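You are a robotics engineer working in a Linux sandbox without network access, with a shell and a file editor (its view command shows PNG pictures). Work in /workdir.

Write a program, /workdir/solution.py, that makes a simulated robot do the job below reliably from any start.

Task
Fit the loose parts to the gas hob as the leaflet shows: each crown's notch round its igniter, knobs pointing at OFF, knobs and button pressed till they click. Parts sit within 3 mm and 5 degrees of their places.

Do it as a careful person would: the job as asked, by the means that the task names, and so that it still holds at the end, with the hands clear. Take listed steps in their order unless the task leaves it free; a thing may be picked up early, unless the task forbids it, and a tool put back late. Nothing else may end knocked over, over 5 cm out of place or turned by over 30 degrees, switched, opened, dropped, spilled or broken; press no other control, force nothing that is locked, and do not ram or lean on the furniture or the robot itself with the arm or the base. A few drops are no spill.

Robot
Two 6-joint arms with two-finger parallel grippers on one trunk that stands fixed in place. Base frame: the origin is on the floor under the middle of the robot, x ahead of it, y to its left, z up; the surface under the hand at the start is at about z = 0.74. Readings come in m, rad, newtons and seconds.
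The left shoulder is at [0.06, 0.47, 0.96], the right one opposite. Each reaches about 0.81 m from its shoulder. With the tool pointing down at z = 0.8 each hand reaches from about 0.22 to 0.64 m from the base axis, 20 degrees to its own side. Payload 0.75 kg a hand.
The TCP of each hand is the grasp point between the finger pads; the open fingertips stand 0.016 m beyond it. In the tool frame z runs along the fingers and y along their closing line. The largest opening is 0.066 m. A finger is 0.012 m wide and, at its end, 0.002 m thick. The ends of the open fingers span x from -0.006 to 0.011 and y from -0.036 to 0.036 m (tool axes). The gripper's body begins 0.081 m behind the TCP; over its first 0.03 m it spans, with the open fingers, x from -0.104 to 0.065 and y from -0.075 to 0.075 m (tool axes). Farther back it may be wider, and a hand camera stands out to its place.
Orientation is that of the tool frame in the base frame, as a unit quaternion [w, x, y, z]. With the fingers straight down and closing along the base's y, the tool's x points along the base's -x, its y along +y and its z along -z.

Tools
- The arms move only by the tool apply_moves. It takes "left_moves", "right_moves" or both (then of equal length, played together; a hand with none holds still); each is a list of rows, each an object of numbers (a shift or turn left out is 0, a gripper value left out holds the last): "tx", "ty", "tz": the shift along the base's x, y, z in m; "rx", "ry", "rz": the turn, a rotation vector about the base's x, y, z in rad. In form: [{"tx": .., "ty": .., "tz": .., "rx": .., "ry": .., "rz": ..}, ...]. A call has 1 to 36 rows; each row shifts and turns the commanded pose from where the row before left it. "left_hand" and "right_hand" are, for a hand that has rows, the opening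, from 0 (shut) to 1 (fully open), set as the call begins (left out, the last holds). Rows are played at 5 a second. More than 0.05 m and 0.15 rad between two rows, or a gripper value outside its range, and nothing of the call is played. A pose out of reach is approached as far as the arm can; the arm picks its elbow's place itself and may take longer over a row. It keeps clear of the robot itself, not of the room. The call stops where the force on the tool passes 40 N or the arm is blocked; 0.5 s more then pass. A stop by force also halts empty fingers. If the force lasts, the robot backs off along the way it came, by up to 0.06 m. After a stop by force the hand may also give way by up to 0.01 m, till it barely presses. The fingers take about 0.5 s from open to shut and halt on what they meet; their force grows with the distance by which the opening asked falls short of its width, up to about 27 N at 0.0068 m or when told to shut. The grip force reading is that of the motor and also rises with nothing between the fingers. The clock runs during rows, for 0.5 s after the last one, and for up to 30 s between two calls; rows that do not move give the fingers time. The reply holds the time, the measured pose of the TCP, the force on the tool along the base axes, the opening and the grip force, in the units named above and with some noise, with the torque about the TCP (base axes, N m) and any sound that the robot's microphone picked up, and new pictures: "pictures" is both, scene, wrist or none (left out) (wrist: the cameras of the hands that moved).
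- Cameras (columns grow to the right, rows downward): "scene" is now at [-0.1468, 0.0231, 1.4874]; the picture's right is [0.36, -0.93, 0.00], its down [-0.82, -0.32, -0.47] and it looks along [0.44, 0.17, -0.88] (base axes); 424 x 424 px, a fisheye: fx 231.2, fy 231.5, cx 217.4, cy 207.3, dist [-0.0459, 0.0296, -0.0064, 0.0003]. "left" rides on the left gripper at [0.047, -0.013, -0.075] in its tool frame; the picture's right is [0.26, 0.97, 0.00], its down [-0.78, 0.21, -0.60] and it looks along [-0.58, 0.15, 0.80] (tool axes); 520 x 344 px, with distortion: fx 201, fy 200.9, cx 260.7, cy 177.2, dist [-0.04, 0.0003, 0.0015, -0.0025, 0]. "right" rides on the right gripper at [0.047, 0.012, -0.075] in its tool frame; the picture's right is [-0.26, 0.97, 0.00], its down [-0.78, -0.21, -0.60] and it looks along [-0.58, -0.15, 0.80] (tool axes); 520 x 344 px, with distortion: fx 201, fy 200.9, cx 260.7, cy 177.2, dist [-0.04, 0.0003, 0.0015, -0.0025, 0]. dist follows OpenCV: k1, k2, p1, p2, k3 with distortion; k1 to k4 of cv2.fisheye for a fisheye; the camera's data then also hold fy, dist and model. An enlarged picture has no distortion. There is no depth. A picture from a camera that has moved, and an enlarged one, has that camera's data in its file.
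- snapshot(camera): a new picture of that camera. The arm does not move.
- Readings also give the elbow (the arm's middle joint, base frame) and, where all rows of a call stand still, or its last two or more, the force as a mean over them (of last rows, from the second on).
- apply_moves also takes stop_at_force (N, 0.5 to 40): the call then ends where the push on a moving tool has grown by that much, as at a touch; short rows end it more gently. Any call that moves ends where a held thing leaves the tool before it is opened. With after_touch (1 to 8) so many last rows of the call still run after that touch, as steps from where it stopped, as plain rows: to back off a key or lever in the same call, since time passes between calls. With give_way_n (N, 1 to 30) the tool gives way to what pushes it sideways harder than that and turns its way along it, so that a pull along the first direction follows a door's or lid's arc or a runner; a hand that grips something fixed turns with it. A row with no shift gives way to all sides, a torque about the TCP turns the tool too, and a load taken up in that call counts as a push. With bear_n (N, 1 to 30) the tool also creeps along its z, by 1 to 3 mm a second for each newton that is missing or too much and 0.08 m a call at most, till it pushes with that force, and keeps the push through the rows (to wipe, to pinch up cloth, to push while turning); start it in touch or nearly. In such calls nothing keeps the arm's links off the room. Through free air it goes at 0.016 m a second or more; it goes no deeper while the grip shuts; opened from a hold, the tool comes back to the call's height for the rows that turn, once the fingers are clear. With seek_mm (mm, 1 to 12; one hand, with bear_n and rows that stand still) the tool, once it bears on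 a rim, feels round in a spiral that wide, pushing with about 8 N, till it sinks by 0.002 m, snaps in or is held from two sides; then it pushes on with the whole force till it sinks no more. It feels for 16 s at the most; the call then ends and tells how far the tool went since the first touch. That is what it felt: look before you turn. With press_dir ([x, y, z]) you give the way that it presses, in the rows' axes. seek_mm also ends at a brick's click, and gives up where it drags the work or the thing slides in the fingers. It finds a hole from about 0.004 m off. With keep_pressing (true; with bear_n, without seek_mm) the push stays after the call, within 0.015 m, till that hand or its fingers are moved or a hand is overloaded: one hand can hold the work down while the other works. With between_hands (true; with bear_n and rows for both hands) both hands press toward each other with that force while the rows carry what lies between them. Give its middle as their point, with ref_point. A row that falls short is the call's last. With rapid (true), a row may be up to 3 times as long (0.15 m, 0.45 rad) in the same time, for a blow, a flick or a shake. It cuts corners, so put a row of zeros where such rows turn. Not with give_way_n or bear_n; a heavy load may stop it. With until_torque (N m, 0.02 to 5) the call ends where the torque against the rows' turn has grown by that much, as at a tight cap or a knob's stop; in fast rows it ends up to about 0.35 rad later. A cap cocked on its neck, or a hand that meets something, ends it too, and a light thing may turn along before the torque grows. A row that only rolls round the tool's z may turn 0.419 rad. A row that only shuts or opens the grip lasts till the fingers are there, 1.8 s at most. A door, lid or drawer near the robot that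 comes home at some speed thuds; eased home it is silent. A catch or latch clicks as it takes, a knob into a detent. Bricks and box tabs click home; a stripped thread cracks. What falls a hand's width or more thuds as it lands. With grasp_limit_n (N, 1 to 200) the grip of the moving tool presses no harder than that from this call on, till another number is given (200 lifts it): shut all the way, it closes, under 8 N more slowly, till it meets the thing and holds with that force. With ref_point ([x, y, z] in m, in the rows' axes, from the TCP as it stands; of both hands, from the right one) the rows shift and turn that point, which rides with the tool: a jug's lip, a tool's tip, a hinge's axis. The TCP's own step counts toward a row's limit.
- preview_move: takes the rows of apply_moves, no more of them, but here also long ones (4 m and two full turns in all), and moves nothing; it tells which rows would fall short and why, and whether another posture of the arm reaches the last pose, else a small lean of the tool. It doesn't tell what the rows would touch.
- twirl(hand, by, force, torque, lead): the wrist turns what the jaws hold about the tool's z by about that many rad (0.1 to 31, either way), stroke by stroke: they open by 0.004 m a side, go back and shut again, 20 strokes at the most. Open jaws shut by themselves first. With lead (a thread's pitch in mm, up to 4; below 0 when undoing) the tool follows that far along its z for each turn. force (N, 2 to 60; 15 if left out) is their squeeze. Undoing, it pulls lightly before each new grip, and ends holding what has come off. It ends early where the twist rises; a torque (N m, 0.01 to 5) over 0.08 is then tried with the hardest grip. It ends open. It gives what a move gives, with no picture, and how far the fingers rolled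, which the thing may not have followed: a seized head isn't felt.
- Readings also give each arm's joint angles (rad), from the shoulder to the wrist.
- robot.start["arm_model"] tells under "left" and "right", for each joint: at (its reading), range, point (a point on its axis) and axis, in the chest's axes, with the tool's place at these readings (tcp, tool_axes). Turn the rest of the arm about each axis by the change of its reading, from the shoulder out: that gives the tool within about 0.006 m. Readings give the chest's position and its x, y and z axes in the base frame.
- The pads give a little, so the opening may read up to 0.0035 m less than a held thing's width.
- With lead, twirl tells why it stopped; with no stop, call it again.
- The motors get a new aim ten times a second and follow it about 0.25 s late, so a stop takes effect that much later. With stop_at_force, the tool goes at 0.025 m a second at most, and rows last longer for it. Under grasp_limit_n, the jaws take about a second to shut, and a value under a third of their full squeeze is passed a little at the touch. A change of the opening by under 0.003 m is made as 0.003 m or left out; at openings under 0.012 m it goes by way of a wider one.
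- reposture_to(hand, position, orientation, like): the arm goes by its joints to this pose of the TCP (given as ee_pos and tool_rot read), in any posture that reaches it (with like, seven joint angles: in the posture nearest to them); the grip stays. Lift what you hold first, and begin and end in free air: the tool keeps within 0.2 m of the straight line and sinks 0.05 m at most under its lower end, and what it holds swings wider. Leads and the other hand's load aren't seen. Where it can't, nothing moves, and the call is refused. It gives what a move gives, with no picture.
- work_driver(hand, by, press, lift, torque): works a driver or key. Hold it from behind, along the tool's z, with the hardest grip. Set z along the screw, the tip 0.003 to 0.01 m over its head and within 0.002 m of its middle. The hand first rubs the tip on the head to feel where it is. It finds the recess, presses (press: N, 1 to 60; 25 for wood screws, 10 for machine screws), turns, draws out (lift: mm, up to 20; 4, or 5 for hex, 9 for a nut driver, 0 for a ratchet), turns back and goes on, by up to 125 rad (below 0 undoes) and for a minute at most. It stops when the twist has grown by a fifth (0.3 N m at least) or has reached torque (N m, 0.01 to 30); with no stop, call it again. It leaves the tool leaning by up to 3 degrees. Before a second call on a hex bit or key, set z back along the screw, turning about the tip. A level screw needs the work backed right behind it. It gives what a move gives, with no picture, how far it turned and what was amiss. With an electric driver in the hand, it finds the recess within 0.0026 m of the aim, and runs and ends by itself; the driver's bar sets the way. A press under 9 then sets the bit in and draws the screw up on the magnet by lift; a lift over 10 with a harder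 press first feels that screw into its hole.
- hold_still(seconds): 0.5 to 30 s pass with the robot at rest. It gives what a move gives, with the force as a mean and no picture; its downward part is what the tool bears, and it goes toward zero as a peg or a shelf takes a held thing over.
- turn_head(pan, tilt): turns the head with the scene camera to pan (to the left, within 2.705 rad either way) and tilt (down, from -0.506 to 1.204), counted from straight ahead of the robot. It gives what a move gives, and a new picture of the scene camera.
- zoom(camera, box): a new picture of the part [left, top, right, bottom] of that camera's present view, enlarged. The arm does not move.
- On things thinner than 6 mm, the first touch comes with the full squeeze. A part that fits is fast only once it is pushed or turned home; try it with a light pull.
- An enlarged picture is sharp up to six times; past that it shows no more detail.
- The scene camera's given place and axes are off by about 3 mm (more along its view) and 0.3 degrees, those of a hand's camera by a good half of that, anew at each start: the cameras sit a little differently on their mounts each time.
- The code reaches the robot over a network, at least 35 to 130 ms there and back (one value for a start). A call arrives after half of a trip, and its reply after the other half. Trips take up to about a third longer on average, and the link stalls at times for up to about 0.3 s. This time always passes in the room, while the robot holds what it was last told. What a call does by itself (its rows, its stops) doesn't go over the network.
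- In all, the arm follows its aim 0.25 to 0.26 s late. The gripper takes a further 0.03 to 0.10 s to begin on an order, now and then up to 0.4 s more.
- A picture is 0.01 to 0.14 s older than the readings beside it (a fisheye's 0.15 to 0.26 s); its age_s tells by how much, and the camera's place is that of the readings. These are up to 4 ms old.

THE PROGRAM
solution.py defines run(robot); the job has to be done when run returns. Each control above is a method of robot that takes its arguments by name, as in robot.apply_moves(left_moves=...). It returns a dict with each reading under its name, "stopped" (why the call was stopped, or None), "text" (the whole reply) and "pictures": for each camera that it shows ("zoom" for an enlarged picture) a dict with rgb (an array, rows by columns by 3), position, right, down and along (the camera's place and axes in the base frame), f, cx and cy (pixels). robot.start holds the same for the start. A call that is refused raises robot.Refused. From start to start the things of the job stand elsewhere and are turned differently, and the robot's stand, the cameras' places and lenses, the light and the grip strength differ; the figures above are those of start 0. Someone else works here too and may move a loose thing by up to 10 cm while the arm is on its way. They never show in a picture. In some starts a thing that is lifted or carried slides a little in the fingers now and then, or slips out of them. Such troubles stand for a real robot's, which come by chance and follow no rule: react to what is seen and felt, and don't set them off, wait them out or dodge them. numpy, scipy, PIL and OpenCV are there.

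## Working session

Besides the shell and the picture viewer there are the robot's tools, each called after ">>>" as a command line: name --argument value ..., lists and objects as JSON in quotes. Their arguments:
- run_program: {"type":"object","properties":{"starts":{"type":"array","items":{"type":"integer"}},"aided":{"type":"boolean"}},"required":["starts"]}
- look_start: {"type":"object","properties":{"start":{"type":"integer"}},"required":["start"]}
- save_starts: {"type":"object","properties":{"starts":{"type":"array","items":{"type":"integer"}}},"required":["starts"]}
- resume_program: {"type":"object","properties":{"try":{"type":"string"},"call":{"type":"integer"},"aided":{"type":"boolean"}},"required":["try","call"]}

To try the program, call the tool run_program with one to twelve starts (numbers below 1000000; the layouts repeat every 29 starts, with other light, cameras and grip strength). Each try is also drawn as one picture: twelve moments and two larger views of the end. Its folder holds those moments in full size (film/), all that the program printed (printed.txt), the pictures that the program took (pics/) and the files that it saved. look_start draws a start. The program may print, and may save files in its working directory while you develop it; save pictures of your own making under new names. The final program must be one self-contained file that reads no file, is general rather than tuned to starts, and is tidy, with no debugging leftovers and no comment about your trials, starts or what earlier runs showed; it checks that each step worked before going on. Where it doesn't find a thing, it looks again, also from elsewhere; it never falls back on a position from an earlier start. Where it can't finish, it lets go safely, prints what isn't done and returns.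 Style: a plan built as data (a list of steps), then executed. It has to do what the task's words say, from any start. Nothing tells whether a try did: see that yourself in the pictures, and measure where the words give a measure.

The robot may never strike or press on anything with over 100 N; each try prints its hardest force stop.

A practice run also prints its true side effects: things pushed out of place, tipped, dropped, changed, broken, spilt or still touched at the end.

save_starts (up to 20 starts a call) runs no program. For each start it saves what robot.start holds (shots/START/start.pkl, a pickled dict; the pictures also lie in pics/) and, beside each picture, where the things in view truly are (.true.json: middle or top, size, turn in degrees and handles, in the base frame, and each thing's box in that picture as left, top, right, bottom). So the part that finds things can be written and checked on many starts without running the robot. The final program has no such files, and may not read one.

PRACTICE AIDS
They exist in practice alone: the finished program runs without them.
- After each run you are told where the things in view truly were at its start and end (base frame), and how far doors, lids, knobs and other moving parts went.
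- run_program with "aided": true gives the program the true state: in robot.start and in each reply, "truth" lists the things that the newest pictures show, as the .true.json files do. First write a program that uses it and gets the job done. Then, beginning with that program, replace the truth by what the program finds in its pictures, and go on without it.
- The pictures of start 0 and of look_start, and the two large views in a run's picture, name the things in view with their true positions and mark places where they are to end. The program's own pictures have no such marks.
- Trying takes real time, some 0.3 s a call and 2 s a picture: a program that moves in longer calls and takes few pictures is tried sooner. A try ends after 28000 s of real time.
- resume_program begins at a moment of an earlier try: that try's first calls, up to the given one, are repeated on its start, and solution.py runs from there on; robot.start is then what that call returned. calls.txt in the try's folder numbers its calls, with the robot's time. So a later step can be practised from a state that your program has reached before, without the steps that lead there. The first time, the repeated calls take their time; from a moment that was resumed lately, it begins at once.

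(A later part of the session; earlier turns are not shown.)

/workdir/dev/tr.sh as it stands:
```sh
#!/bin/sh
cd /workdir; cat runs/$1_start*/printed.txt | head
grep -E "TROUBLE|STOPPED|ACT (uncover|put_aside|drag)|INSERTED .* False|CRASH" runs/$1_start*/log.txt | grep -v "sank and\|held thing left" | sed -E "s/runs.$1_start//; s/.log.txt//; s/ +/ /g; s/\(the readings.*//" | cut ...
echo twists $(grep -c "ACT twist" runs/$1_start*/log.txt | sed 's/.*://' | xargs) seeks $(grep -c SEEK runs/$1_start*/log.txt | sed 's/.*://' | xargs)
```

>>> run_program --starts '[98,99,100,101,102,103,104,105,106,107,108,109]'

```text
start 98: the program ran to its end; ended at 1387 s after 936 calls; force stops 5, the hardest at 55 N; side effects: none; picture: runs/037_start98/film.png
truly, at the start (base frame, m): medium burner crown middle [0.616, 0.102, 0.751], turned 174.0 degrees; medium burner cap middle [0.386, -0.2, 0.746], turned -30.0 degrees; pan support middle [0.362, 0.788, 0.763], turned -110.0 degrees; medium burner crown middle [0.309, 0.034, 0.751], turned -149.0 degrees; medium burner cap middle [0.572, -0.092, 0.746], turned 145.0 degrees; pan support middle [0.684, 0.854, 0.763], turned -159.0 degrees; small burner crown middle [0.423, 0.025, 0.751], turned -121.0 degrees; small burner cap middle [0.469, -0.066, 0.746], turned -129.0 degrees; pan support middle [0.379, 1.002, 0.763], turned 175.0 degrees; hob knob middle [0.285, -0.182, 0.752], turned 105.0 degrees; hob knob middle [0.28, -0.059, 0.752], turned -123.0 degrees; hob knob middle [0.566, -0.204, 0.752], turned 124.0 degrees; gas hob middle [0.44, 0.4, 0.773], turned -90.0 degrees; gas hob leaflet middle [0.771, 0.429, 0.873], turned -89.0 degrees
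truly, at the end (base frame, m): medium burner crown middle [0.528, 0.265, 0.798], turned -90.0 degrees; medium burner cap middle [0.53, 0.545, 0.81], turned 46.0 degrees; pan support middle [0.528, 0.264, 0.809], turned 180.0 degrees; medium burner crown middle [0.529, 0.545, 0.798], turned -90.0 degrees; medium burner cap middle [0.528, 0.265, 0.81], turned -140.0 degrees; pan support middle [0.528, 0.545, 0.809], turned 90.0 degrees; small burner crown middle [0.351, 0.46, 0.798], turned -90.0 degrees; small burner cap middle [0.35, 0.46, 0.81], turned -53.0 degrees; pan support middle [0.353, 0.46, 0.809], turned -90.0 degrees; hob knob middle [0.302, 0.26, 0.801], turned -89.0 degrees; hob knob middle [0.302, 0.315, 0.801], turned -92.0 degrees; hob knob middle [0.302, 0.205, 0.801], turned -90.0 degrees; spark button cap middle [0.385, 0.205, 0.797], turned -140.0 degrees; gas hob middle [0.44, 0.4, 0.773], turned -90.0 degrees

start 99: the program ran to its end; ended at 1305 s after 895 calls; force stops 1, the hardest at 45 N; side effects: none; picture: runs/037_start99/film.png
truly, at the start (base frame, m): medium burner crown middle [0.593, 0.088, 0.751], turned 134.0 degrees; medium burner cap middle [0.517, -0.207, 0.746], turned -65.0 degrees; pan support middle [0.322, 0.787, 0.763], turned -79.0 degrees; medium burner crown middle [0.29, 0.062, 0.751], turned -170.0 degrees; medium burner cap middle [0.566, -0.035, 0.746], turned 135.0 degrees; pan support middle [0.545, 0.788, 0.763], turned -78.0 degrees; small burner crown middle [0.426, 0.036, 0.751], turned 137.0 degrees; small burner cap middle [0.286, -0.034, 0.746], turned -107.0 degrees; pan support middle [0.489, 0.985, 0.763], turned 154.0 degrees; hob knob middle [0.379, -0.068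, 0.752], turned -8.0 degrees; hob knob middle [0.32, -0.143, 0.752], turned -12.0 degrees; hob knob middle [0.483, -0.06, 0.752], turned 74.0 degrees; spark button cap middle [0.39, -0.14, 0.748], turned -60.0 degrees; gas hob middle [0.44, 0.4, 0.773], turned -90.0 degrees
truly, at the end (base frame, m): medium burner crown middle [0.528, 0.265, 0.798], turned -91.0 degrees; medium burner cap middle [0.526, 0.545, 0.81], turned -26.0 degrees; pan support middle [0.528, 0.264, 0.809], turned 180.0 degrees; medium burner crown middle [0.527, 0.545, 0.798], turned -91.0 degrees; medium burner cap middle [0.528, 0.265, 0.81], turned -164.0 degrees; pan support middle [0.352, 0.459, 0.809], turned -180.0 degrees; small burner crown middle [0.352, 0.46, 0.798], turned -90.0 degrees; small burner cap middle [0.352, 0.46, 0.81], turned 174.0 degrees; pan support middle [0.529, 0.545, 0.809], turned 90.0 degrees; hob knob middle [0.302, 0.315, 0.801], turned -90.0 degrees; hob knob middle [0.302, 0.26, 0.801], turned -90.0 degrees; hob knob middle [0.302, 0.205, 0.801], turned -91.0 degrees; spark button cap middle [0.385, 0.205, 0.797], turned -148.0 degrees; gas hob middle [0.44, 0.4, 0.773], turned -90.0 degrees

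start 100: the program ran to its end; ended at 1237 s after 902 calls; force stops 0; side effects: none; picture: runs/037_start100/film.png
truly, at the start (base frame, m): medium burner crown middle [0.563, -0.024, 0.751], turned 177.0 degrees; medium burner cap middle [0.684, -0.155, 0.746], turned -39.0 degrees; pan support middle [0.38, 0.657, 0.763], turned -84.0 degrees; medium burner crown middle [0.35, -0.017, 0.751], turned -134.0 degrees; medium burner cap middle [0.447, -0.315, 0.746], turned -58.0 degrees; pan support middle [0.57, 0.643, 0.763], turned -78.0 degrees; small burner crown middle [0.468, -0.007, 0.751], turned -103.0 degrees; small burner cap middle [0.359, -0.128, 0.746], turned -14.0 degrees; pan support middle [0.44, 0.853, 0.763], turned -137.0 degrees; hob knob middle [0.308, -0.205, 0.752], turned -171.0 degrees; hob knob middle [0.427, -0.207, 0.752], turned 39.0 degrees; hob knob middle [0.511, -0.176, 0.752], turned -145.0 degrees; spark button cap middle [0.481, -0.117, 0.748], turned -44.0 degrees; gas hob middle [0.49, 0.3, 0.773], turned -90.0 degrees
truly, at the end (base frame, m): medium burner crown middle [0.578, 0.165, 0.798], turned -91.0 degrees; medium burner cap middle [0.578, 0.165, 0.81], turned 80.0 degrees; pan support middle [0.402, 0.36, 0.809], turned 180.0 degrees; medium burner crown middle [0.577, 0.446, 0.798], turned -89.0 degrees; medium burner cap middle [0.578, 0.446, 0.81], turned 62.0 degrees; pan support middle [0.578, 0.166, 0.809], turned -180.0 degrees; small burner crown middle [0.402, 0.36, 0.798], turned -90.0 degrees; small burner cap middle [0.402, 0.36, 0.81], turned 106.0 degrees; pan support middle [0.579, 0.446, 0.809], turned 90.0 degrees; hob knob middle [0.352, 0.105, 0.801], turned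 -91.0 degrees; hob knob middle [0.352, 0.215, 0.801], turned -90.0 degrees; hob knob middle [0.352, 0.16, 0.801], turned -90.0 degrees; spark button cap middle [0.435, 0.105, 0.797], turned -13.0 degrees; gas hob middle [0.49, 0.3, 0.773], turned -90.0 degrees

start 101: the program ran to its end; ended at 1510 s after 1002 calls; force stops 1, the hardest at 40 N; side effects: none; picture: runs/037_start101/film.png
truly, at the start (base frame, m): medium burner crown middle [0.586, -0.029, 0.751], turned -94.0 degrees; medium burner cap middle [0.385, -0.114, 0.746], turned -87.0 degrees; pan support middle [0.359, 0.735, 0.763], turned 95.0 degrees; medium burner crown middle [0.288, -0.02, 0.751], turned -116.0 degrees; medium burner cap middle [0.689, -0.219, 0.746], turned -20.0 degrees; pan support middle [0.583, 0.654, 0.763], turned 76.0 degrees; small burner crown middle [0.486, -0.068, 0.751], turned -60.0 degrees; small burner cap middle [0.588, -0.297, 0.746], turned -174.0 degrees; pan support middle [0.555, 0.872, 0.763], turned -86.0 degrees; hob knob middle [0.288, -0.137, 0.752], turned 11.0 degrees; hob knob middle [0.434, -0.325, 0.752], turned 107.0 degrees; hob knob middle [0.416, -0.227, 0.752], turned -64.0 degrees; spark button cap middle [0.334, -0.285, 0.748], turned -128.0 degrees; gas hob middle [0.44, 0.3, 0.773], turned -90.0 degrees
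truly, at the end (base frame, m): medium burner crown middle [0.527, 0.165, 0.798], turned -90.0 degrees; medium burner cap middle [0.528, 0.445, 0.81], turned -88.0 degrees; pan support middle [0.353, 0.359, 0.809], turned 0.0 degrees; medium burner crown middle [0.528, 0.444, 0.798], turned -90.0 degrees; medium burner cap middle [0.527, 0.165, 0.81], turned 115.0 degrees; pan support middle [0.529, 0.164, 0.809], turned 0.0 degrees; small burner crown middle [0.351, 0.36, 0.798], turned -90.0 degrees; small burner cap middle [0.351, 0.361, 0.81], turned -54.0 degrees; pan support middle [0.529, 0.446, 0.809], turned -90.0 degrees; hob knob middle [0.302, 0.16, 0.801], turned -91.0 degrees; hob knob middle [0.302, 0.105, 0.801], turned -90.0 degrees; hob knob middle [0.302, 0.215, 0.801], turned -91.0 degrees; spark button cap middle [0.385, 0.105, 0.797], turned -114.0 degrees; gas hob middle [0.44, 0.3, 0.773], turned -90.0 degrees

start 102: the program ran to its end; ended at 1464 s after 1001 calls; force stops 0; side effects: none; picture: runs/037_start102/film.png
truly, at the start (base frame, m): medium burner crown middle [0.567, -0.052, 0.751], turned -105.0 degrees; medium burner cap middle [0.473, -0.186, 0.746], turned -91.0 degrees; pan support middle [0.401, 0.627, 0.763], turned -90.0 degrees; medium burner crown middle [0.336, -0.087, 0.751], turned 65.0 degrees; medium burner cap middle [0.674, -0.147, 0.746], turned 180.0 degrees; pan support middle [0.615, 0.604, 0.763], turned -84.0 degrees; small burner crown middle [0.448, -0.084, 0.751], turned -130.0 degrees; small burner cap middle [0.565, -0.161, 0.746], turned -86.0 degrees; pan support middle [0.633, 0.816, 0.763], turned 4.0 degrees; hob knob middle [0.322, -0.184, 0.752], turned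 -151.0 degrees; hob knob middle [0.345, -0.262, 0.752], turned -165.0 degrees; hob knob middle [0.629, -0.262, 0.752], turned -108.0 degrees; spark button cap middle [0.461, -0.343, 0.748], turned 8.0 degrees; gas hob middle [0.49, 0.25, 0.773], turned -90.0 degrees
truly, at the end (base frame, m): medium burner crown middle [0.579, 0.115, 0.798], turned -88.0 degrees; medium burner cap middle [0.578, 0.395, 0.81], turned 29.0 degrees; pan support middle [0.403, 0.309, 0.809], turned -180.0 degrees; medium burner crown middle [0.578, 0.394, 0.798], turned -90.0 degrees; medium burner cap middle [0.579, 0.115, 0.81], turned 151.0 degrees; pan support middle [0.578, 0.115, 0.809], turned 180.0 degrees; small burner crown middle [0.402, 0.309, 0.798], turned -90.0 degrees; small burner cap middle [0.402, 0.309, 0.81], turned 19.0 degrees; pan support middle [0.578, 0.396, 0.809], turned 0.0 degrees; hob knob middle [0.352, 0.165, 0.801], turned -90.0 degrees; hob knob middle [0.352, 0.11, 0.801], turned -91.0 degrees; hob knob middle [0.352, 0.055, 0.801], turned -87.0 degrees; spark button cap middle [0.435, 0.055, 0.797], turned 93.0 degrees; gas hob middle [0.49, 0.25, 0.773], turned -90.0 degrees

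start 103: the program ran to its end; ended at 1228 s after 879 calls; force stops 0; side effects: none; picture: runs/037_start103/film.png
truly, at the start (base frame, m): medium burner crown middle [0.562, 0.047, 0.751], turned 17.0 degrees; medium burner cap middle [0.412, -0.084, 0.746], turned -100.0 degrees; pan support middle [0.322, 0.691, 0.763], turned -84.0 degrees; medium burner crown middle [0.288, 0.012, 0.751], turned -177.0 degrees; medium burner cap middle [0.542, -0.155, 0.746], turned 172.0 degrees; pan support middle [0.601, 0.74, 0.763], turned -161.0 degrees; small burner crown middle [0.507, -0.053, 0.751], turned 91.0 degrees; small burner cap middle [0.415, 0.022, 0.746], turned 150.0 degrees; pan support middle [0.467, 0.941, 0.763], turned -80.0 degrees; hob knob middle [0.281, -0.107, 0.752], turned -10.0 degrees; hob knob middle [0.376, -0.162, 0.752], turned -81.0 degrees; hob knob middle [0.519, -0.242, 0.752], turned 178.0 degrees; spark button cap middle [0.31, -0.231, 0.748], turned 157.0 degrees; gas hob middle [0.44, 0.35, 0.773], turned -90.0 degrees
truly, at the end (base frame, m): medium burner crown middle [0.527, 0.214, 0.798], turned -90.0 degrees; medium burner cap middle [0.526, 0.495, 0.81], turned -71.0 degrees; pan support middle [0.527, 0.216, 0.809], turned 180.0 degrees; medium burner crown middle [0.527, 0.495, 0.798], turned -90.0 degrees; medium burner cap middle [0.528, 0.214, 0.81], turned -84.0 degrees; pan support middle [0.351, 0.411, 0.809], turned -90.0 degrees; small burner crown middle [0.352, 0.41, 0.798], turned -90.0 degrees; small burner cap middle [0.352, 0.409, 0.81], turned 45.0 degrees; pan support middle [0.528, 0.494, 0.809], turned -180.0 degrees; hob knob middle [0.302, 0.265, 0.801], turned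 -90.0 degrees; hob knob middle [0.302, 0.21, 0.801], turned -90.0 degrees; hob knob middle [0.302, 0.155, 0.801], turned -90.0 degrees; spark button cap middle [0.385, 0.155, 0.797], turned 157.0 degrees; gas hob middle [0.44, 0.35, 0.773], turned -90.0 degrees

start 104: the program ran to its end; ended at 1277 s after 890 calls; force stops 0; side effects: none; picture: runs/037_start104/film.png
truly, at the start (base frame, m): medium burner crown middle [0.57, 0.029, 0.751], turned 36.0 degrees; medium burner cap middle [0.535, -0.212, 0.746], turned 51.0 degrees; pan support middle [0.28, 0.705, 0.763], turned -80.0 degrees; medium burner crown middle [0.345, 0.0, 0.751], turned -103.0 degrees; medium burner cap middle [0.558, -0.088, 0.746], turned 120.0 degrees; pan support middle [0.525, 0.714, 0.763], turned -92.0 degrees; small burner crown middle [0.439, 0.015, 0.751], turned -177.0 degrees; small burner cap middle [0.34, -0.288, 0.746], turned 59.0 degrees; pan support middle [0.452, 0.908, 0.763], turned 138.0 degrees; hob knob middle [0.302, -0.219, 0.752], turned -87.0 degrees; hob knob middle [0.391, -0.086, 0.752], turned -8.0 degrees; hob knob middle [0.315, -0.137, 0.752], turned -155.0 degrees; spark button cap middle [0.237, -0.029, 0.748], turned 109.0 degrees; gas hob middle [0.39, 0.35, 0.773], turned -90.0 degrees; gas hob leaflet middle [0.746, 0.263, 0.873], turned -92.0 degrees
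truly, at the end (base frame, m): medium burner crown middle [0.478, 0.215, 0.798], turned -90.0 degrees; medium burner cap middle [0.477, 0.495, 0.81], turned 171.0 degrees; pan support middle [0.303, 0.409, 0.809], turned 180.0 degrees; medium burner crown middle [0.477, 0.495, 0.798], turned -90.0 degrees; medium burner cap middle [0.478, 0.215, 0.81], turned -180.0 degrees; pan support middle [0.479, 0.214, 0.809], turned 180.0 degrees; small burner crown middle [0.302, 0.41, 0.798], turned -90.0 degrees; small burner cap middle [0.302, 0.41, 0.81], turned 108.0 degrees; pan support middle [0.479, 0.494, 0.809], turned 90.0 degrees; hob knob middle [0.252, 0.155, 0.801], turned -91.0 degrees; hob knob middle [0.252, 0.21, 0.801], turned -90.0 degrees; hob knob middle [0.252, 0.265, 0.801], turned -89.0 degrees; spark button cap middle [0.335, 0.155, 0.797], turned -124.0 degrees; gas hob middle [0.39, 0.35, 0.773], turned -90.0 degrees

start 105: the program ran to its end; ended at 1466 s after 954 calls; force stops 0; side effects: none; picture: runs/037_start105/film.png
truly, at the start (base frame, m): medium burner crown middle [0.628, 0.075, 0.751], turned 89.0 degrees; medium burner cap middle [0.301, -0.051, 0.746], turned -108.0 degrees; pan support middle [0.308, 0.856, 0.763], turned 166.0 degrees; medium burner crown middle [0.3, 0.06, 0.751], turned 4.0 degrees; medium burner cap middle [0.509, -0.199, 0.746], turned 37.0 degrees; pan support middle [0.572, 0.783, 0.763], turned 101.0 degrees; small burner crown middle [0.473, 0.065, 0.751], turned 128.0 degrees; small burner cap middle [0.497, -0.05, 0.746], turned -39.0 degrees; pan support middle [0.511, 0.979, 0.763], turned 8.0 degrees; hob knob middle [0.382, -0.018, 0.752], turned -12.0 degrees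; hob knob middle [0.301, -0.127, 0.752], turned -98.0 degrees; hob knob middle [0.346, -0.194, 0.752], turned -117.0 degrees; spark button cap middle [0.624, -0.182, 0.748], turned -149.0 degrees; gas hob middle [0.44, 0.4, 0.773], turned -90.0 degrees
truly, at the end (base frame, m): medium burner crown middle [0.529, 0.265, 0.798], turned -90.0 degrees; medium burner cap middle [0.527, 0.544, 0.81], turned -93.0 degrees; pan support middle [0.529, 0.264, 0.809], turned 90.0 degrees; medium burner crown middle [0.527, 0.544, 0.798], turned -90.0 degrees; medium burner cap middle [0.529, 0.266, 0.81], turned 61.0 degrees; pan support middle [0.353, 0.46, 0.809], turned -180.0 degrees; small burner crown middle [0.352, 0.46, 0.798], turned -90.0 degrees; small burner cap middle [0.352, 0.46, 0.81], turned 67.0 degrees; pan support middle [0.529, 0.545, 0.809], turned -90.0 degrees; hob knob middle [0.302, 0.315, 0.801], turned -89.0 degrees; hob knob middle [0.302, 0.26, 0.801], turned -90.0 degrees; hob knob middle [0.302, 0.205, 0.801], turned -92.0 degrees; spark button cap middle [0.385, 0.205, 0.797], turned -59.0 degrees; gas hob middle [0.44, 0.4, 0.773], turned -90.0 degrees

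start 106: the program ran to its end; ended at 1506 s after 1022 calls; force stops 0; side effects: none; picture: runs/037_start106/film.png
truly, at the start (base frame, m): medium burner crown middle [0.514, -0.036, 0.751], turned 92.0 degrees; medium burner cap middle [0.302, -0.206, 0.746], turned -97.0 degrees; pan support middle [0.296, 0.799, 0.763], turned -70.0 degrees; medium burner crown middle [0.323, -0.022, 0.751], turned -80.0 degrees; medium burner cap middle [0.498, -0.142, 0.746], turned 30.0 degrees; pan support middle [0.551, 0.656, 0.763], turned 145.0 degrees; small burner crown middle [0.43, -0.013, 0.751], turned -85.0 degrees; small burner cap middle [0.554, -0.306, 0.746], turned 27.0 degrees; pan support middle [0.546, 0.852, 0.763], turned 3.0 degrees; hob knob middle [0.326, -0.286, 0.752], turned -73.0 degrees; hob knob middle [0.379, -0.121, 0.752], turned -172.0 degrees; hob knob middle [0.407, -0.215, 0.752], turned -91.0 degrees; spark button cap middle [0.617, -0.047, 0.748], turned 118.0 degrees; gas hob middle [0.44, 0.3, 0.773], turned -90.0 degrees
truly, at the end (base frame, m): medium burner crown middle [0.528, 0.164, 0.798], turned -90.0 degrees; medium burner cap middle [0.527, 0.445, 0.81], turned -67.0 degrees; pan support middle [0.352, 0.358, 0.809], turned -180.0 degrees; medium burner crown middle [0.527, 0.445, 0.798], turned -90.0 degrees; medium burner cap middle [0.528, 0.164, 0.81], turned 77.0 degrees; pan support middle [0.529, 0.164, 0.809], turned 90.0 degrees; small burner crown middle [0.351, 0.359, 0.798], turned -90.0 degrees; small burner cap middle [0.352, 0.359, 0.81], turned 162.0 degrees; pan support middle [0.528, 0.444, 0.809], turned -90.0 degrees; hob knob middle [0.302, 0.104, 0.801], turned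 -90.0 degrees; hob knob middle [0.302, 0.159, 0.801], turned -90.0 degrees; hob knob middle [0.302, 0.214, 0.801], turned -90.0 degrees; spark button cap middle [0.385, 0.104, 0.797], turned 148.0 degrees; gas hob middle [0.44, 0.299, 0.773], turned -90.0 degrees

start 107: the program ran to its end; ended at 1443 s after 915 calls; force stops 1, the hardest at 44 N; side effects: none; picture: runs/037_start107/film.png
truly, at the start (base frame, m): medium burner crown middle [0.577, -0.052, 0.751], turned 159.0 degrees; medium burner cap middle [0.521, -0.17, 0.746], turned 57.0 degrees; pan support middle [0.412, 0.632, 0.763], turned -83.0 degrees; medium burner crown middle [0.365, -0.075, 0.751], turned -153.0 degrees; medium burner cap middle [0.591, -0.33, 0.746], turned 171.0 degrees; pan support middle [0.646, 0.61, 0.763], turned 72.0 degrees; small burner crown middle [0.465, -0.04, 0.751], turned -97.0 degrees; small burner cap middle [0.406, -0.201, 0.746], turned -14.0 degrees; pan support middle [0.522, 0.828, 0.763], turned -27.0 degrees; hob knob middle [0.333, -0.165, 0.752], turned -145.0 degrees; hob knob middle [0.305, -0.23, 0.752], turned 86.0 degrees; hob knob middle [0.493, -0.297, 0.752], turned -31.0 degrees; spark button cap middle [0.662, -0.228, 0.748], turned 128.0 degrees; gas hob middle [0.49, 0.25, 0.773], turned -90.0 degrees
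truly, at the end (base frame, m): medium burner crown middle [0.579, 0.116, 0.798], turned -91.0 degrees; medium burner cap middle [0.578, 0.116, 0.81], turned 58.0 degrees; pan support middle [0.403, 0.311, 0.809], turned -179.0 degrees; medium burner crown middle [0.578, 0.396, 0.798], turned -90.0 degrees; medium burner cap middle [0.578, 0.396, 0.81], turned -128.0 degrees; pan support middle [0.579, 0.395, 0.809], turned 0.0 degrees; small burner crown middle [0.402, 0.311, 0.798], turned -90.0 degrees; small burner cap middle [0.402, 0.312, 0.81], turned 123.0 degrees; pan support middle [0.58, 0.115, 0.809], turned -90.0 degrees; hob knob middle [0.353, 0.165, 0.801], turned -90.0 degrees; hob knob middle [0.354, 0.055, 0.801], turned -92.0 degrees; hob knob middle [0.354, 0.11, 0.801], turned -90.0 degrees; spark button cap middle [0.437, 0.055, 0.797], turned 168.0 degrees; gas hob middle [0.491, 0.251, 0.773], turned -90.0 degrees

start 108: the program ran to its end; ended at 1324 s after 952 calls; force stops 0; side effects: none; picture: runs/037_start108/film.png
truly, at the start (base frame, m): medium burner crown middle [0.565, 0.032, 0.751], turned -97.0 degrees; medium burner cap middle [0.36, -0.07, 0.746], turned -93.0 degrees; pan support middle [0.401, 0.708, 0.763], turned -95.0 degrees; medium burner crown middle [0.31, 0.03, 0.751], turned -140.0 degrees; medium burner cap middle [0.678, -0.142, 0.746], turned 154.0 degrees; pan support middle [0.581, 0.7, 0.763], turned -84.0 degrees; small burner crown middle [0.47, -0.016, 0.751], turned -91.0 degrees; small burner cap middle [0.478, -0.107, 0.746], turned -107.0 degrees; pan support middle [0.608, 0.911, 0.763], turned -40.0 degrees; hob knob middle [0.278, -0.167, 0.752], turned -122.0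 degrees; hob knob middle [0.371, -0.276, 0.752], turned 47.0 degrees; hob knob middle [0.382, -0.182, 0.752], turned -173.0 degrees; spark button cap middle [0.432, -0.162, 0.748], turned -6.0 degrees; gas hob middle [0.44, 0.35, 0.773], turned -90.0 degrees
truly, at the end (base frame, m): medium burner crown middle [0.527, 0.215, 0.798], turned -90.0 degrees; medium burner cap middle [0.527, 0.495, 0.81], turned -108.0 degrees; pan support middle [0.527, 0.214, 0.809], turned 180.0 degrees; medium burner crown middle [0.527, 0.495, 0.798], turned -90.0 degrees; medium burner cap middle [0.527, 0.215, 0.81], turned -71.0 degrees; pan support middle [0.352, 0.41, 0.809], turned -179.0 degrees; small burner crown middle [0.351, 0.41, 0.798], turned -90.0 degrees; small burner cap middle [0.351, 0.41, 0.81], turned -47.0 degrees; pan support middle [0.528, 0.494, 0.809], turned -90.0 degrees; hob knob middle [0.302, 0.21, 0.801], turned -91.0 degrees; hob knob middle [0.302, 0.155, 0.801], turned -90.0 degrees; hob knob middle [0.302, 0.265, 0.801], turned -89.0 degrees; spark button cap middle [0.385, 0.155, 0.797], turned 8.0 degrees; gas hob middle [0.44, 0.35, 0.773], turned -90.0 degrees

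start 109: the program ran to its end; ended at 1450 s after 985 calls; force stops 0; side effects: none; picture: runs/037_start109/film.png
truly, at the start (base frame, m): medium burner crown middle [0.604, -0.082, 0.751], turned 178.0 degrees; medium burner cap middle [0.49, -0.367, 0.746], turned -99.0 degrees; pan support middle [0.42, 0.595, 0.763], turned -73.0 degrees; medium burner crown middle [0.337, -0.095, 0.751], turned 124.0 degrees; medium burner cap middle [0.638, -0.179, 0.746], turned -18.0 degrees; pan support middle [0.674, 0.658, 0.763], turned -112.0 degrees; small burner crown middle [0.471, -0.046, 0.751], turned -23.0 degrees; small burner cap middle [0.483, -0.136, 0.746], turned -160.0 degrees; pan support middle [0.462, 0.783, 0.763], turned 176.0 degrees; hob knob middle [0.371, -0.219, 0.752], turned 20.0 degrees; hob knob middle [0.387, -0.35, 0.752], turned -43.0 degrees; hob knob middle [0.542, -0.241, 0.752], turned -8.0 degrees; spark button cap middle [0.313, -0.205, 0.748], turned 105.0 degrees; gas hob middle [0.49, 0.25, 0.773], turned -90.0 degrees
truly, at the end (base frame, m): medium burner crown middle [0.577, 0.114, 0.798], turned -90.0 degrees; medium burner cap middle [0.578, 0.394, 0.81], turned 25.0 degrees; pan support middle [0.401, 0.309, 0.809], turned -180.0 degrees; medium burner cap middle [0.577, 0.115, 0.81], turned -49.0 degrees; pan support middle [0.579, 0.394, 0.809], turned 180.0 degrees; small burner crown middle [0.403, 0.31, 0.798], turned -90.0 degrees; small burner cap middle [0.403, 0.31, 0.81], turned -26.0 degrees; pan support middle [0.579, 0.114, 0.809], turned 90.0 degrees; hob knob middle [0.352, 0.165, 0.801], turned -90.0 degrees; hob knob middle [0.352, 0.11, 0.801], turned -89.0 degrees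; hob knob middle [0.352, 0.055, 0.801], turned -89.0 degrees; spark button cap middle [0.435, 0.055, 0.797], turned 160.0 degrees
```

```bash
cd /workdir; sh dev/tr.sh 037
```

```text
101: 145 TROUBLE the medium crown isn't where it was
101: 154 TROUBLE the medium crown isn't where it was
101: 164 TROUBLE the medium crown isn't where it was
101: 195 STOPPED apply_moves stopped in row 4 (left hand): the force on the tool passed its limit at 40 N 
101: 666 INSERTED left knob False [-0.1 0.2 5.2 8.5 6.9 -11.4]
103: 404 TROUBLE the part slipped out of the fingers
103: 405 TROUBLE the pan support isn't where it was
104: 273 TROUBLE the part slipped out of the fingers
104: 274 TROUBLE the small cap isn't where it was
104: 357 TROUBLE the part slipped out of the fingers
104: 358 TROUBLE the medium cap isn't where it was
105: 170 TROUBLE the fingers missed the medium crown
105: 177 TROUBLE the medium crown isn't where it was
105: 335 TROUBLE the small cap isn't where it was
105: 343 TROUBLE the small cap isn't where it was
105: 415 TROUBLE the part slipped out of the fingers
105: 416 TROUBLE the medium cap isn't where it was
106: 108 INSERTED front crown False [8.5 -9.3 6.0 0.0 0.1 4.7]
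106: 140 TROUBLE the small crown doesn't lie in the fingers as it should
106: 141 ACT put_aside
107: 54 TROUBLE the part slipped out of the fingers
107: 55 TROUBLE the medium crown isn't where it was
107: 98 TROUBLE the small crown isn't where it was
107: 737 STOPPED apply_moves stopped in row 6 (left hand): the force on the tool passed its limit at 44 N 
108: 91 TROUBLE the fingers missed the small crown
109: 632 TROUBLE the knob lies otherwise than planned for
98: 185 INSERTED rear right crown False [1.6 1.2 3.5 5.0 -6.4 1.5]
98: 514 STOPPED apply_moves stopped in row 4 (left hand): the force on the tool passed its limit at 40 N 
98: 515 STOPPED apply_moves stopped in row 4 (left hand): the force on the tool passed its limit at 40 N 
98: 516 STOPPED apply_moves stopped in row 4 (left hand): the force on the tool passed its limit at 40 N 
98: 516 TROUBLE the left arm didn't get through
98: 517 ACT put_aside
98: 519 STOPPED apply_moves stopped in row 4 (left hand): the force on the tool passed its limit at 55 N 
98: 520 STOPPED apply_moves stopped in row 5 (left hand): the force on the tool passed its limit at 40 N 
98: 854 INSERTED spark button False [0.0 -1.9 4.0 -0.2 0.3 0.2]
99: 254 TROUBLE the part slipped out of the fingers
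99: 255 TROUBLE the medium cap isn't where it was
99: 588 STOPPED apply_moves stopped in row 6 (left hand): the force on the tool passed its limit at 45 N 
twists 1 2 0 1 1 0 2 1 2 0 0 1 seeks 1 3 0 1 1 3 4 2 0 1 0 0
```

```bash
cd /workdir; ls; ls dev src; wc -l src/*; cat dev/mk.sh; cat dev/lg.sh; cat dev/tr.sh
```

```text
dev
pics
runs
shots
solution.py
src
src_bak1
src_bak2
src_bak3
src_bak4
src_bak5
src_bak6
start0
tools
view
dev:
base0.py
bundle.py
camp.py
chk.py
drops.sh
e1.py
e2.py
e3.py
e4.py
e5.py
e6.py
e7.py
e8.py
ed.py
errdata.pkl
held.py
hist.py
hist2.py
hobfit.pkl
hook.py
ins.py
jumps.py
kin0.py
kn.py
lg.sh
lib.py
mk.sh
rec.py
sheet.py
sum.py
t1.py
t10.py
t11.py
t12.py
t13.py
t14.py
t15.py
t16.py
t17.py
t18.py
t19.py
t2.py
t20.py
t21.py
t22.py
t23.py
t24.py
t25.py
t26.py
t27.py
t28.py
t3.py
t30.py
t31.py
t32.py
t33.py
t34.py
t35.py
t36.py
t37.py
t4.py
t40.py
t41.py
t42.py
t43.py
t44.py
t45.py
t5.py
t6.py
t7.py
t8.py
t9.py
tr.sh
v0.py
vf.py
x1.py
x_camp.py
x_drag.py
x_drop.py
x_far.py
x_flip.py
x_flip2.py
x_right.py
x_topple.py

src:
a_head.py
b_picture.py
c_edges.py
d_gripper.py
e_arm.py
f_hob.py
g_parts.py
h_arm.py
i_room.py
j_plan.py
k_move.py
l_find.py
m_job.py
   126 src/a_head.py
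    77 src/b_picture.py
   230 src/c_edges.py
    61 src/d_gripper.py
    54 src/e_arm.py
    68 src/f_hob.py
   406 src/g_parts.py
   289 src/h_arm.py
   294 src/i_room.py
    52 src/j_plan.py
    73 src/k_move.py
   243 src/l_find.py
   328 src/m_job.py
  2301 total
#!/bin/sh
# mk.sh            -> final solution.py ; mk.sh dbg [extra.py] -> with debug hooks
cd /workdir; cat src/[a-z]_*.py | python3 -c "import sys; open('solution.py','w').write(sys.stdin.read().rstrip()+'\n')"
if [ "$1" = dbg ]; then cat dev/hook.py $2 >> solution.py; fi
python3 -c "import ast; ast.parse(open('solution.py').read())"
#!/bin/sh
# lg.sh RUN from to [grep -v pattern]
awk -v a=$2 -v b=$3 '$1>=a && $1<=b' /workdir/runs/$1/log.txt | grep -Ev "${4:-^$}" | sed -E 's/ +/ /g' | cut -c1-${5:-175}
#!/bin/sh
cd /workdir; cat runs/$1_start*/printed.txt | head
grep -E "TROUBLE|STOPPED|ACT (uncover|put_aside|drag)|INSERTED .* False|CRASH" runs/$1_start*/log.txt | grep -v "sank and\|held thing left" | sed -E "s/runs.$1_start//; s/.log.txt//; s/ +/ /g; s/\(the readings.*//" | cut -c1-130
echo twists $(grep -c "ACT twist" runs/$1_start*/log.txt | sed 's/.*://' | xargs) seeks $(grep -c SEEK runs/$1_start*/log.txt | sed 's/.*://' | xargs)
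```

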